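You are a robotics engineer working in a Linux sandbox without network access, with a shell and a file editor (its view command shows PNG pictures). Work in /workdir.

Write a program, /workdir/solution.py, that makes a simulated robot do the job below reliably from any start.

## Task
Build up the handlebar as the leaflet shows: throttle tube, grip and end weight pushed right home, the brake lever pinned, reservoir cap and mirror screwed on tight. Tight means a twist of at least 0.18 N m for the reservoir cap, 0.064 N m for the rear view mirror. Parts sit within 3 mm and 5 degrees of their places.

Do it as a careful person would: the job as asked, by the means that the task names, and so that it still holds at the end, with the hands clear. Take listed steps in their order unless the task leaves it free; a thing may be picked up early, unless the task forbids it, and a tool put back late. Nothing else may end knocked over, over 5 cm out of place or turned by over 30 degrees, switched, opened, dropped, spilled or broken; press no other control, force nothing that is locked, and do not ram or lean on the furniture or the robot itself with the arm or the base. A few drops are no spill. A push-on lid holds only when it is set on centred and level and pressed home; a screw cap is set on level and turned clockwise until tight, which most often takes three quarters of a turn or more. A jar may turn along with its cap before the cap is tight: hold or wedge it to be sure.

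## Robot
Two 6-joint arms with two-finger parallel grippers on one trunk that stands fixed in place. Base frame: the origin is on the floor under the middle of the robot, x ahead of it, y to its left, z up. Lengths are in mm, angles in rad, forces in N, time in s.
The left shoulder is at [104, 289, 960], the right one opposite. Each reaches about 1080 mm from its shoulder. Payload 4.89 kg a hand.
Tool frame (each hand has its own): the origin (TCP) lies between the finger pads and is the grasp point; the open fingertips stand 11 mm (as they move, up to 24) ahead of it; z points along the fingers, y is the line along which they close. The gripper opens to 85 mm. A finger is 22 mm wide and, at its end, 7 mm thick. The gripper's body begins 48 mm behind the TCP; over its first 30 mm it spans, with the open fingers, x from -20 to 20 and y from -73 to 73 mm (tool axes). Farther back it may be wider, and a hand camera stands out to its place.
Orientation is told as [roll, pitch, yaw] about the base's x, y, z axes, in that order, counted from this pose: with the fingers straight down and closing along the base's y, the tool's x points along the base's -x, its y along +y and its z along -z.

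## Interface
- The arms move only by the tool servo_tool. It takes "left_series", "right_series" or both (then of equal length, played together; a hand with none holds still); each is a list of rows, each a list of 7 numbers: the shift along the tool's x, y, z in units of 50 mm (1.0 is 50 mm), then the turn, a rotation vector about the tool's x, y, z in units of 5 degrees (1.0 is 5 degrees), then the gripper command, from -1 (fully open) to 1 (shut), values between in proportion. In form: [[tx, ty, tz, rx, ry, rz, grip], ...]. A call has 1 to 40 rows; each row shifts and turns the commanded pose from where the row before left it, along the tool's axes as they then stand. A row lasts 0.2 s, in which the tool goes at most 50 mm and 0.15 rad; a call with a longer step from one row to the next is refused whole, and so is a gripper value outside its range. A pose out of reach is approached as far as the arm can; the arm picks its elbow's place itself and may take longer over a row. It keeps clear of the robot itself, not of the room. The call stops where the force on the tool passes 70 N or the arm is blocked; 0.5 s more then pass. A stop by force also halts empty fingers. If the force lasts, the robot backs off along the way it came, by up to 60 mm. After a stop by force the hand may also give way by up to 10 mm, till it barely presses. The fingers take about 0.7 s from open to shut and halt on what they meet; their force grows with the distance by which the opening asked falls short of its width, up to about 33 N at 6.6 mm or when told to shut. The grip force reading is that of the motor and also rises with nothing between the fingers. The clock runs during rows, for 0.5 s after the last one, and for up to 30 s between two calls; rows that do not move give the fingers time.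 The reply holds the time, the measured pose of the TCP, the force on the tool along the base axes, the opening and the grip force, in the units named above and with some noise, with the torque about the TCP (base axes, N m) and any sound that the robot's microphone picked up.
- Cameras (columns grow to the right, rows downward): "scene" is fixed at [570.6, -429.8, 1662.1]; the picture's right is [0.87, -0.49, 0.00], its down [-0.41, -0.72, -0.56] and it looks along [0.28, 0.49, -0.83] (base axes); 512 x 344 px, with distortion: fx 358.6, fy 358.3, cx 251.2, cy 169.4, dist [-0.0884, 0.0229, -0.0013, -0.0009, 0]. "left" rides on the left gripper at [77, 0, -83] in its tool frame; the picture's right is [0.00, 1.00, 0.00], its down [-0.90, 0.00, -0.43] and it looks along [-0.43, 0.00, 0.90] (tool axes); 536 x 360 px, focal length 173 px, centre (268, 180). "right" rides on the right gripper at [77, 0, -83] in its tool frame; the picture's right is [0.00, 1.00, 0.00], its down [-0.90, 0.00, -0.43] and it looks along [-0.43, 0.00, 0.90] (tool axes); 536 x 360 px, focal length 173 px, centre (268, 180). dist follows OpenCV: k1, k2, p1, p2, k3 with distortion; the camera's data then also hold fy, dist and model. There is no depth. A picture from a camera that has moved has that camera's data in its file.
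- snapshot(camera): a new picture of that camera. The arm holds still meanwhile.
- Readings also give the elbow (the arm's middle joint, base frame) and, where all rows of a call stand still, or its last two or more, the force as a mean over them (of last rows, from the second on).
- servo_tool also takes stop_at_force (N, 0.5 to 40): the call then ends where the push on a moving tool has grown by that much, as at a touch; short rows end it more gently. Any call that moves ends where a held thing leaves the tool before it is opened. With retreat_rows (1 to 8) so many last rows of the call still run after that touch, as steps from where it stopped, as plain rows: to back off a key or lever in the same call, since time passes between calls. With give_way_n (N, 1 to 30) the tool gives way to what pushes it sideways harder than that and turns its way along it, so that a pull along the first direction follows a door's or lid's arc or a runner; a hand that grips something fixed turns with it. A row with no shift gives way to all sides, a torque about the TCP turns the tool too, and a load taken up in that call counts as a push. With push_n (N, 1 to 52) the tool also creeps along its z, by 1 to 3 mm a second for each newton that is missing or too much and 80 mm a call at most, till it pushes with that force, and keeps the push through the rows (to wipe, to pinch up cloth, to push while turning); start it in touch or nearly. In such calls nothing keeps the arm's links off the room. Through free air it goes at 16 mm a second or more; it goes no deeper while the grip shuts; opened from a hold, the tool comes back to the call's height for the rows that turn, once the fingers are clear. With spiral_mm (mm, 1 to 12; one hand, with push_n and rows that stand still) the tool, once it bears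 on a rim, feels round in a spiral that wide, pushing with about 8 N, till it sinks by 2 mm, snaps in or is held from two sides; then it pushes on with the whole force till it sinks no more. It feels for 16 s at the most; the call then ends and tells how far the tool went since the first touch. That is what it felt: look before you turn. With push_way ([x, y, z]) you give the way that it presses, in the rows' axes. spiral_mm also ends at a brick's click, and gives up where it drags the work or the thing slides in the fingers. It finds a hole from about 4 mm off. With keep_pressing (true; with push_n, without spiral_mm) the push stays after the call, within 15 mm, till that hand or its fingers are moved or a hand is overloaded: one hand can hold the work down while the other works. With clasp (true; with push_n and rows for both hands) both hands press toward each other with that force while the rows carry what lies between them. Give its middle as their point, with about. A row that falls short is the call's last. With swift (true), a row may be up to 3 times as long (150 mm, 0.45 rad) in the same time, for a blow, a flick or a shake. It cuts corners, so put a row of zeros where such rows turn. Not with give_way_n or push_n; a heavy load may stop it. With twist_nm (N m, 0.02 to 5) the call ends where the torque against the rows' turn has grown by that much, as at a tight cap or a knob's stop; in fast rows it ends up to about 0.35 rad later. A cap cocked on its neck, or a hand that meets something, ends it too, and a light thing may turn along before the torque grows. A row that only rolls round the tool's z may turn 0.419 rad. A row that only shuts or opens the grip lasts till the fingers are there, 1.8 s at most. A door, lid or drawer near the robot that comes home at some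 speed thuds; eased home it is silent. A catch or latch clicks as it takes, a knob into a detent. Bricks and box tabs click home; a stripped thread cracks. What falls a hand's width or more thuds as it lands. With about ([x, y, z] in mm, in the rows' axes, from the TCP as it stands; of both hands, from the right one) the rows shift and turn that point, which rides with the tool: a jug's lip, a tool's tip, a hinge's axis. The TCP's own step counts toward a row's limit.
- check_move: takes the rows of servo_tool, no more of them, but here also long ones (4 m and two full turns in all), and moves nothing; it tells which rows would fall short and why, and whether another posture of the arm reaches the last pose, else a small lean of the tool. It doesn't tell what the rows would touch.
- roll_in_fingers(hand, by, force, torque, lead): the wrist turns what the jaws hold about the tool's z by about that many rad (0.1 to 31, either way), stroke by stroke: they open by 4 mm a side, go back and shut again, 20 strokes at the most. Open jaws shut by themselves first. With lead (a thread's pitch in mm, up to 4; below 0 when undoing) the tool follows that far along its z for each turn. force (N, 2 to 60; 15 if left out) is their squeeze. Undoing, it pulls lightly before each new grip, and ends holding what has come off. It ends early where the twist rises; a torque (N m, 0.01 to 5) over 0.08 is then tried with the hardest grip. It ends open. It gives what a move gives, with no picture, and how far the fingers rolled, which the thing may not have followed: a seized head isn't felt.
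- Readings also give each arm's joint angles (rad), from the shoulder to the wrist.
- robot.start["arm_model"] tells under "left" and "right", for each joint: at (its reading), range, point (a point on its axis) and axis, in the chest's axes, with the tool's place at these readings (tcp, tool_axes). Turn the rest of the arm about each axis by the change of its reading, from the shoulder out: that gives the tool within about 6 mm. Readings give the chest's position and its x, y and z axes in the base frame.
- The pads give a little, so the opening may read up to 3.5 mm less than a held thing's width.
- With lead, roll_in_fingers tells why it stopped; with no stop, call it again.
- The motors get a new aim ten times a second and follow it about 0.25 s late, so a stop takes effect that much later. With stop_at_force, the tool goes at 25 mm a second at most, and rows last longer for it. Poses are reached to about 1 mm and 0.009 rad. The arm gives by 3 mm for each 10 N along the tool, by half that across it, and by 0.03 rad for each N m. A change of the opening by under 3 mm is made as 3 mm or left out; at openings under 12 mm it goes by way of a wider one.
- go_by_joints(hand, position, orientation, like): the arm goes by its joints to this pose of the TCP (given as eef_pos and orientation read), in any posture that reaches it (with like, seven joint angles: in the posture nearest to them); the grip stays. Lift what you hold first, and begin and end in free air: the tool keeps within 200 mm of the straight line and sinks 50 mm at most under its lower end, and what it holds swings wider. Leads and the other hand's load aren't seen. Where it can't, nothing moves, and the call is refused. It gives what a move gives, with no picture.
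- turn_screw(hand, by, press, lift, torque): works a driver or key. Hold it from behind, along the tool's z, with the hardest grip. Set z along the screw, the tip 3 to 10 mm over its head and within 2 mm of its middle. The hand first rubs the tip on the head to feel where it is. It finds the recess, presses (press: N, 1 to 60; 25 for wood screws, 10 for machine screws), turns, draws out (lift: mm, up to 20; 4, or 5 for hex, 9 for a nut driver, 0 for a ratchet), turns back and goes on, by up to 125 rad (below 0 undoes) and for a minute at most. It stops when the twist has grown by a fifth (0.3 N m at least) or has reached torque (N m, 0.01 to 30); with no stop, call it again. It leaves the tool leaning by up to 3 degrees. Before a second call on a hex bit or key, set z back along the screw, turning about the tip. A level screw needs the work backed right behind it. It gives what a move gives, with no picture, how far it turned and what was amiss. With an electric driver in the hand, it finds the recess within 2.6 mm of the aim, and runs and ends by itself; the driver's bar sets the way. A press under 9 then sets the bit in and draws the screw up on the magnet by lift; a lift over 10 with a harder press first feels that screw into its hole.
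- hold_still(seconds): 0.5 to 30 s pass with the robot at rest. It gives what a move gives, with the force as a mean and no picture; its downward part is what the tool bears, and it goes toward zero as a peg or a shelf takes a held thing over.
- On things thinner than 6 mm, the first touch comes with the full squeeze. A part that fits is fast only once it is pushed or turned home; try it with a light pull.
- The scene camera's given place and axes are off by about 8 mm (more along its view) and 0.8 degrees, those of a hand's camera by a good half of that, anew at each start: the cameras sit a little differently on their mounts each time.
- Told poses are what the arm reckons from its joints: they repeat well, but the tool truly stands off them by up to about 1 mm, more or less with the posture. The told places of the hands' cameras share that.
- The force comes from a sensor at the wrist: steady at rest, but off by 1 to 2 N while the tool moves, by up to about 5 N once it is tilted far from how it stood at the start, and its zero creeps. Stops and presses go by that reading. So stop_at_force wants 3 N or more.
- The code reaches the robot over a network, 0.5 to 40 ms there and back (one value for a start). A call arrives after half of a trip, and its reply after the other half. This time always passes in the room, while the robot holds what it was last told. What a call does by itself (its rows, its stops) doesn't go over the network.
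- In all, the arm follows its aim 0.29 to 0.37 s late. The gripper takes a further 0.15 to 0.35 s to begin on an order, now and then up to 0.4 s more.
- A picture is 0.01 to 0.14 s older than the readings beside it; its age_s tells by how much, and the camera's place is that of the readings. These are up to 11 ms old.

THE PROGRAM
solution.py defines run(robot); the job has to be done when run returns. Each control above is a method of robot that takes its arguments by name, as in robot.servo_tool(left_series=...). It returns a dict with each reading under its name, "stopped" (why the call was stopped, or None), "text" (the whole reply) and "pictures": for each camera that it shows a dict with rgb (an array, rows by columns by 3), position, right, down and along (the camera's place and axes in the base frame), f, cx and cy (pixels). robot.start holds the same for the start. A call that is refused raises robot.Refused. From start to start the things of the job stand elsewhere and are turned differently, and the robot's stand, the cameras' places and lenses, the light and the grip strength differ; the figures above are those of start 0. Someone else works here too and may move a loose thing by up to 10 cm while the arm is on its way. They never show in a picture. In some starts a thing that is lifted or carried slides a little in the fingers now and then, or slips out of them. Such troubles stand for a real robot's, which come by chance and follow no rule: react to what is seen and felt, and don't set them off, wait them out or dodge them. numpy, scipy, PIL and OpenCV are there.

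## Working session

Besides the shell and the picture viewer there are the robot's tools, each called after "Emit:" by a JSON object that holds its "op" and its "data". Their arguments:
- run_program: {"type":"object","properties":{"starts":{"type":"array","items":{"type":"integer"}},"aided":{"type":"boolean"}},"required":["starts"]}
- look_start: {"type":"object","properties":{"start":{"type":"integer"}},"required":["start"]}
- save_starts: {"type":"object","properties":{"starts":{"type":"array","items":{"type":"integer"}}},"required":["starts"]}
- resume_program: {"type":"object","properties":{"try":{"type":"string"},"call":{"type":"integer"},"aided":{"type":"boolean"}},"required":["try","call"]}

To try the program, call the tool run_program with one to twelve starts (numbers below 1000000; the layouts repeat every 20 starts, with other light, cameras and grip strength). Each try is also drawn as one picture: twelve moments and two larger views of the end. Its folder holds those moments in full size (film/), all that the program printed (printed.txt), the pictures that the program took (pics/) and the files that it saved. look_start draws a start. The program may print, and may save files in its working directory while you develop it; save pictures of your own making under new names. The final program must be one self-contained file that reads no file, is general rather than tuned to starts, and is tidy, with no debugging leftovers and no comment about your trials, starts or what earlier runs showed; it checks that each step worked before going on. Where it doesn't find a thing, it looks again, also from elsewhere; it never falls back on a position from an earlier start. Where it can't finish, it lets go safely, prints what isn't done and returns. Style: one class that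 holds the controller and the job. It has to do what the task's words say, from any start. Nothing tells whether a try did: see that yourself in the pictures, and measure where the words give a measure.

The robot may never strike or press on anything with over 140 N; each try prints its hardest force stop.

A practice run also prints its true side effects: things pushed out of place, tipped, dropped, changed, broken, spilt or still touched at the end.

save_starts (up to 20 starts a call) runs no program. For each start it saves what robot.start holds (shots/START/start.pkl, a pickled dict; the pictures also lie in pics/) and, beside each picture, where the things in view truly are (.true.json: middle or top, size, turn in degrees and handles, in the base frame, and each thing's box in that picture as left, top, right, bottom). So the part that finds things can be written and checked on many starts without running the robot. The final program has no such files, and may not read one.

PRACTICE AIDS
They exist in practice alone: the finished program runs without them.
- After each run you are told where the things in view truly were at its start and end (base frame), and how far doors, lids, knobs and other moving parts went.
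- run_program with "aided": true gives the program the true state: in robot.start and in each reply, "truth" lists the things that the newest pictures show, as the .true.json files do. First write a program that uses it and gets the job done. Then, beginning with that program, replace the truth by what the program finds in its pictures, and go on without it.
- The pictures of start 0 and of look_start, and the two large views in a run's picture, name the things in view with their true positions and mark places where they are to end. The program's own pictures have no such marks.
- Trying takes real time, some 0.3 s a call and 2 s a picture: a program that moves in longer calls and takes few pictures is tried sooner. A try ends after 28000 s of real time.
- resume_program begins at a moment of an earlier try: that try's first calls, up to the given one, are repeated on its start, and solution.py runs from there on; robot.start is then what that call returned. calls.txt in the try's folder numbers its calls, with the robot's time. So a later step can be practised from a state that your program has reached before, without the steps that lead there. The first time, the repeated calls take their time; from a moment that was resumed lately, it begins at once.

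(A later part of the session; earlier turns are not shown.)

View /workdir/v/end.png

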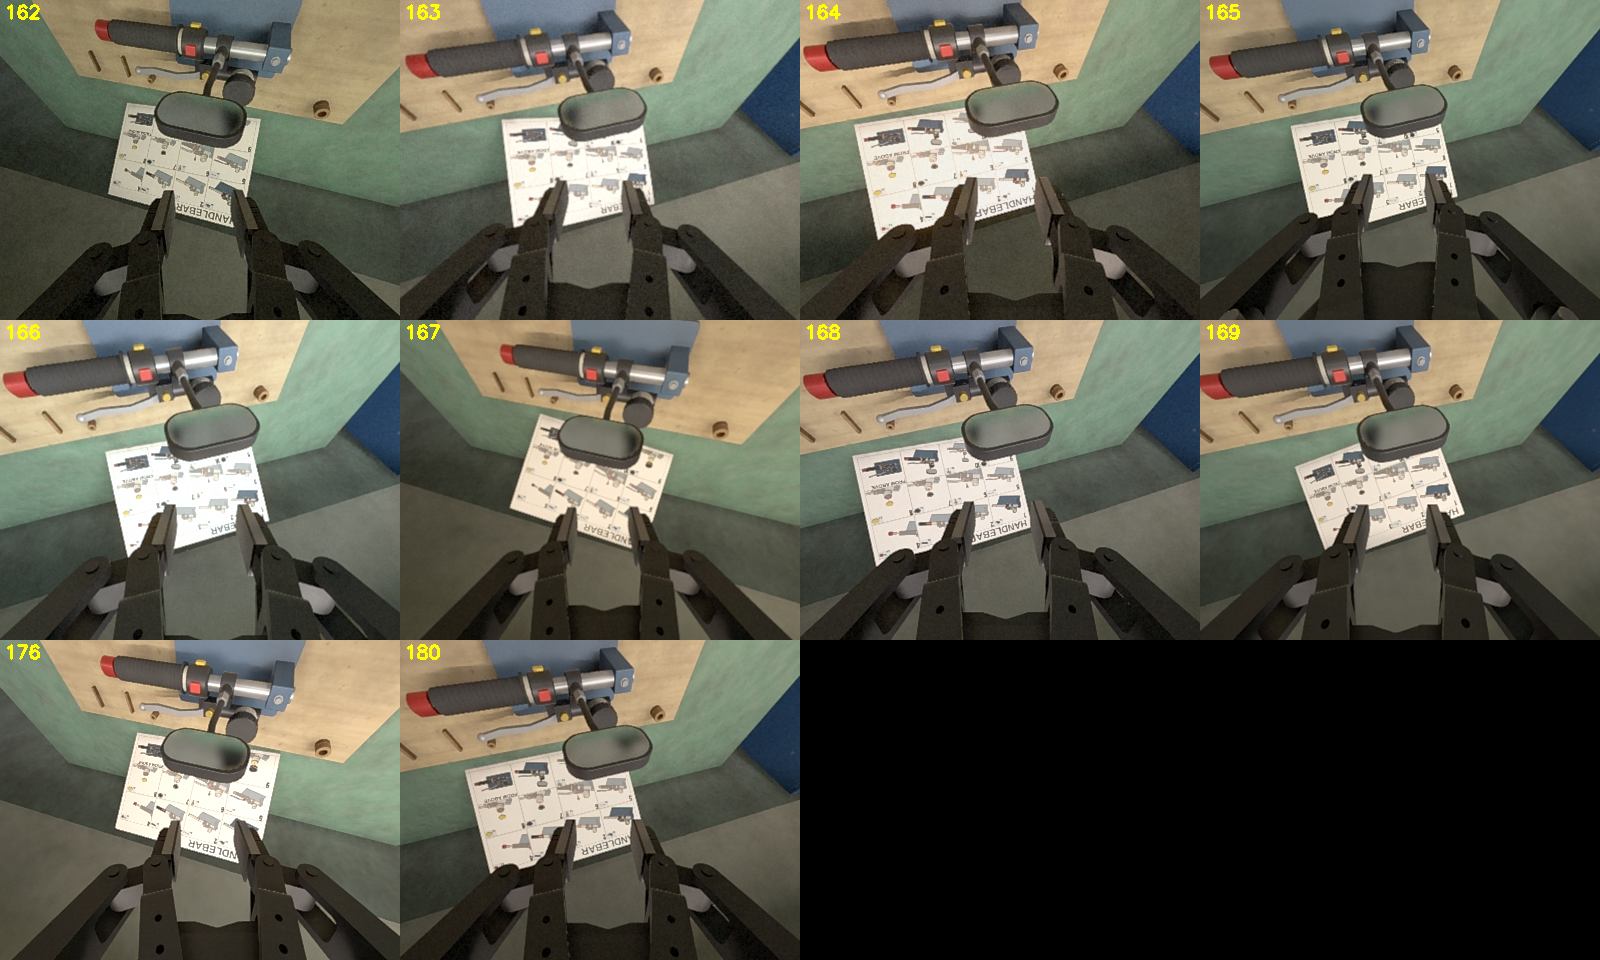

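View /workdir/v/a.png

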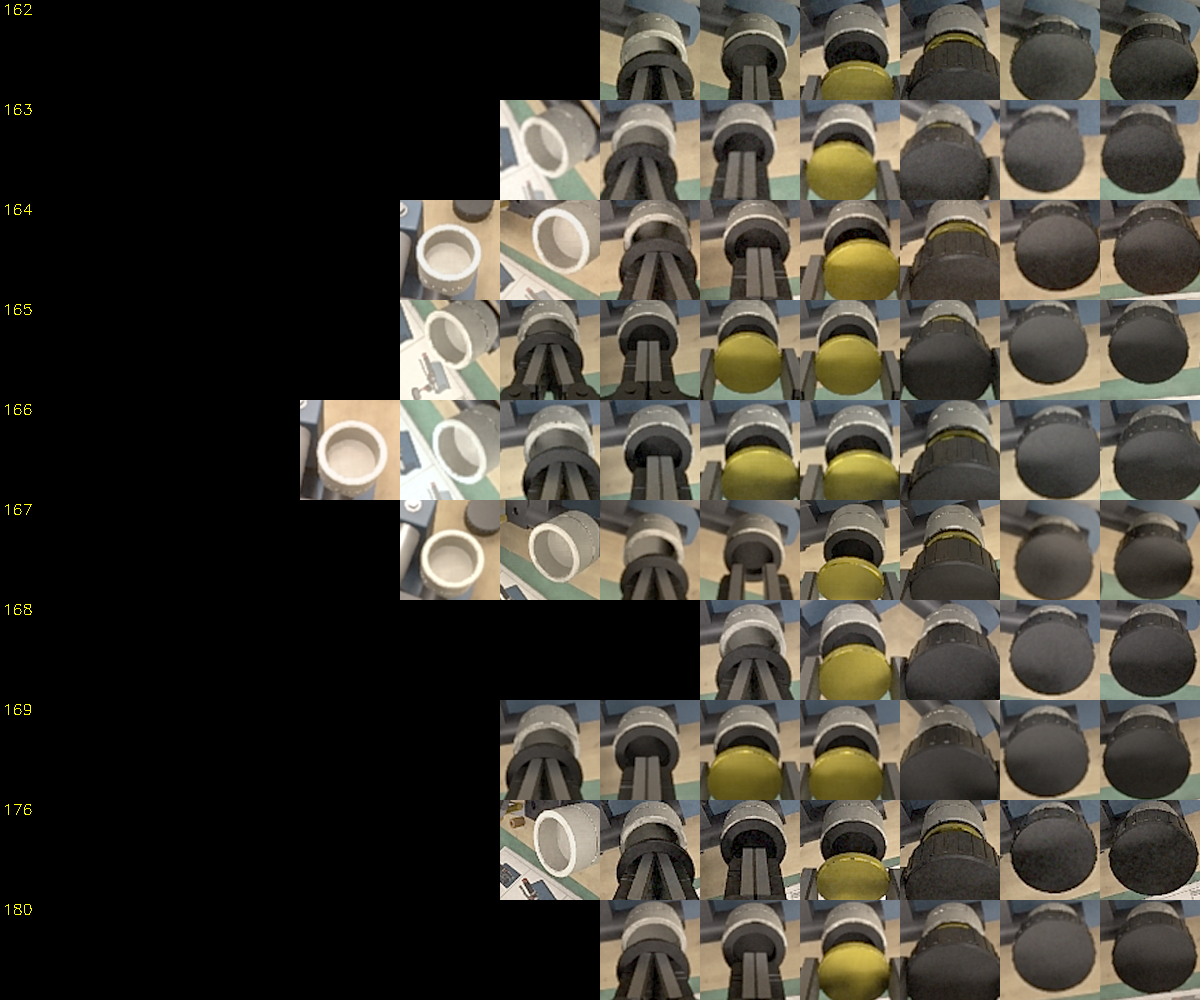

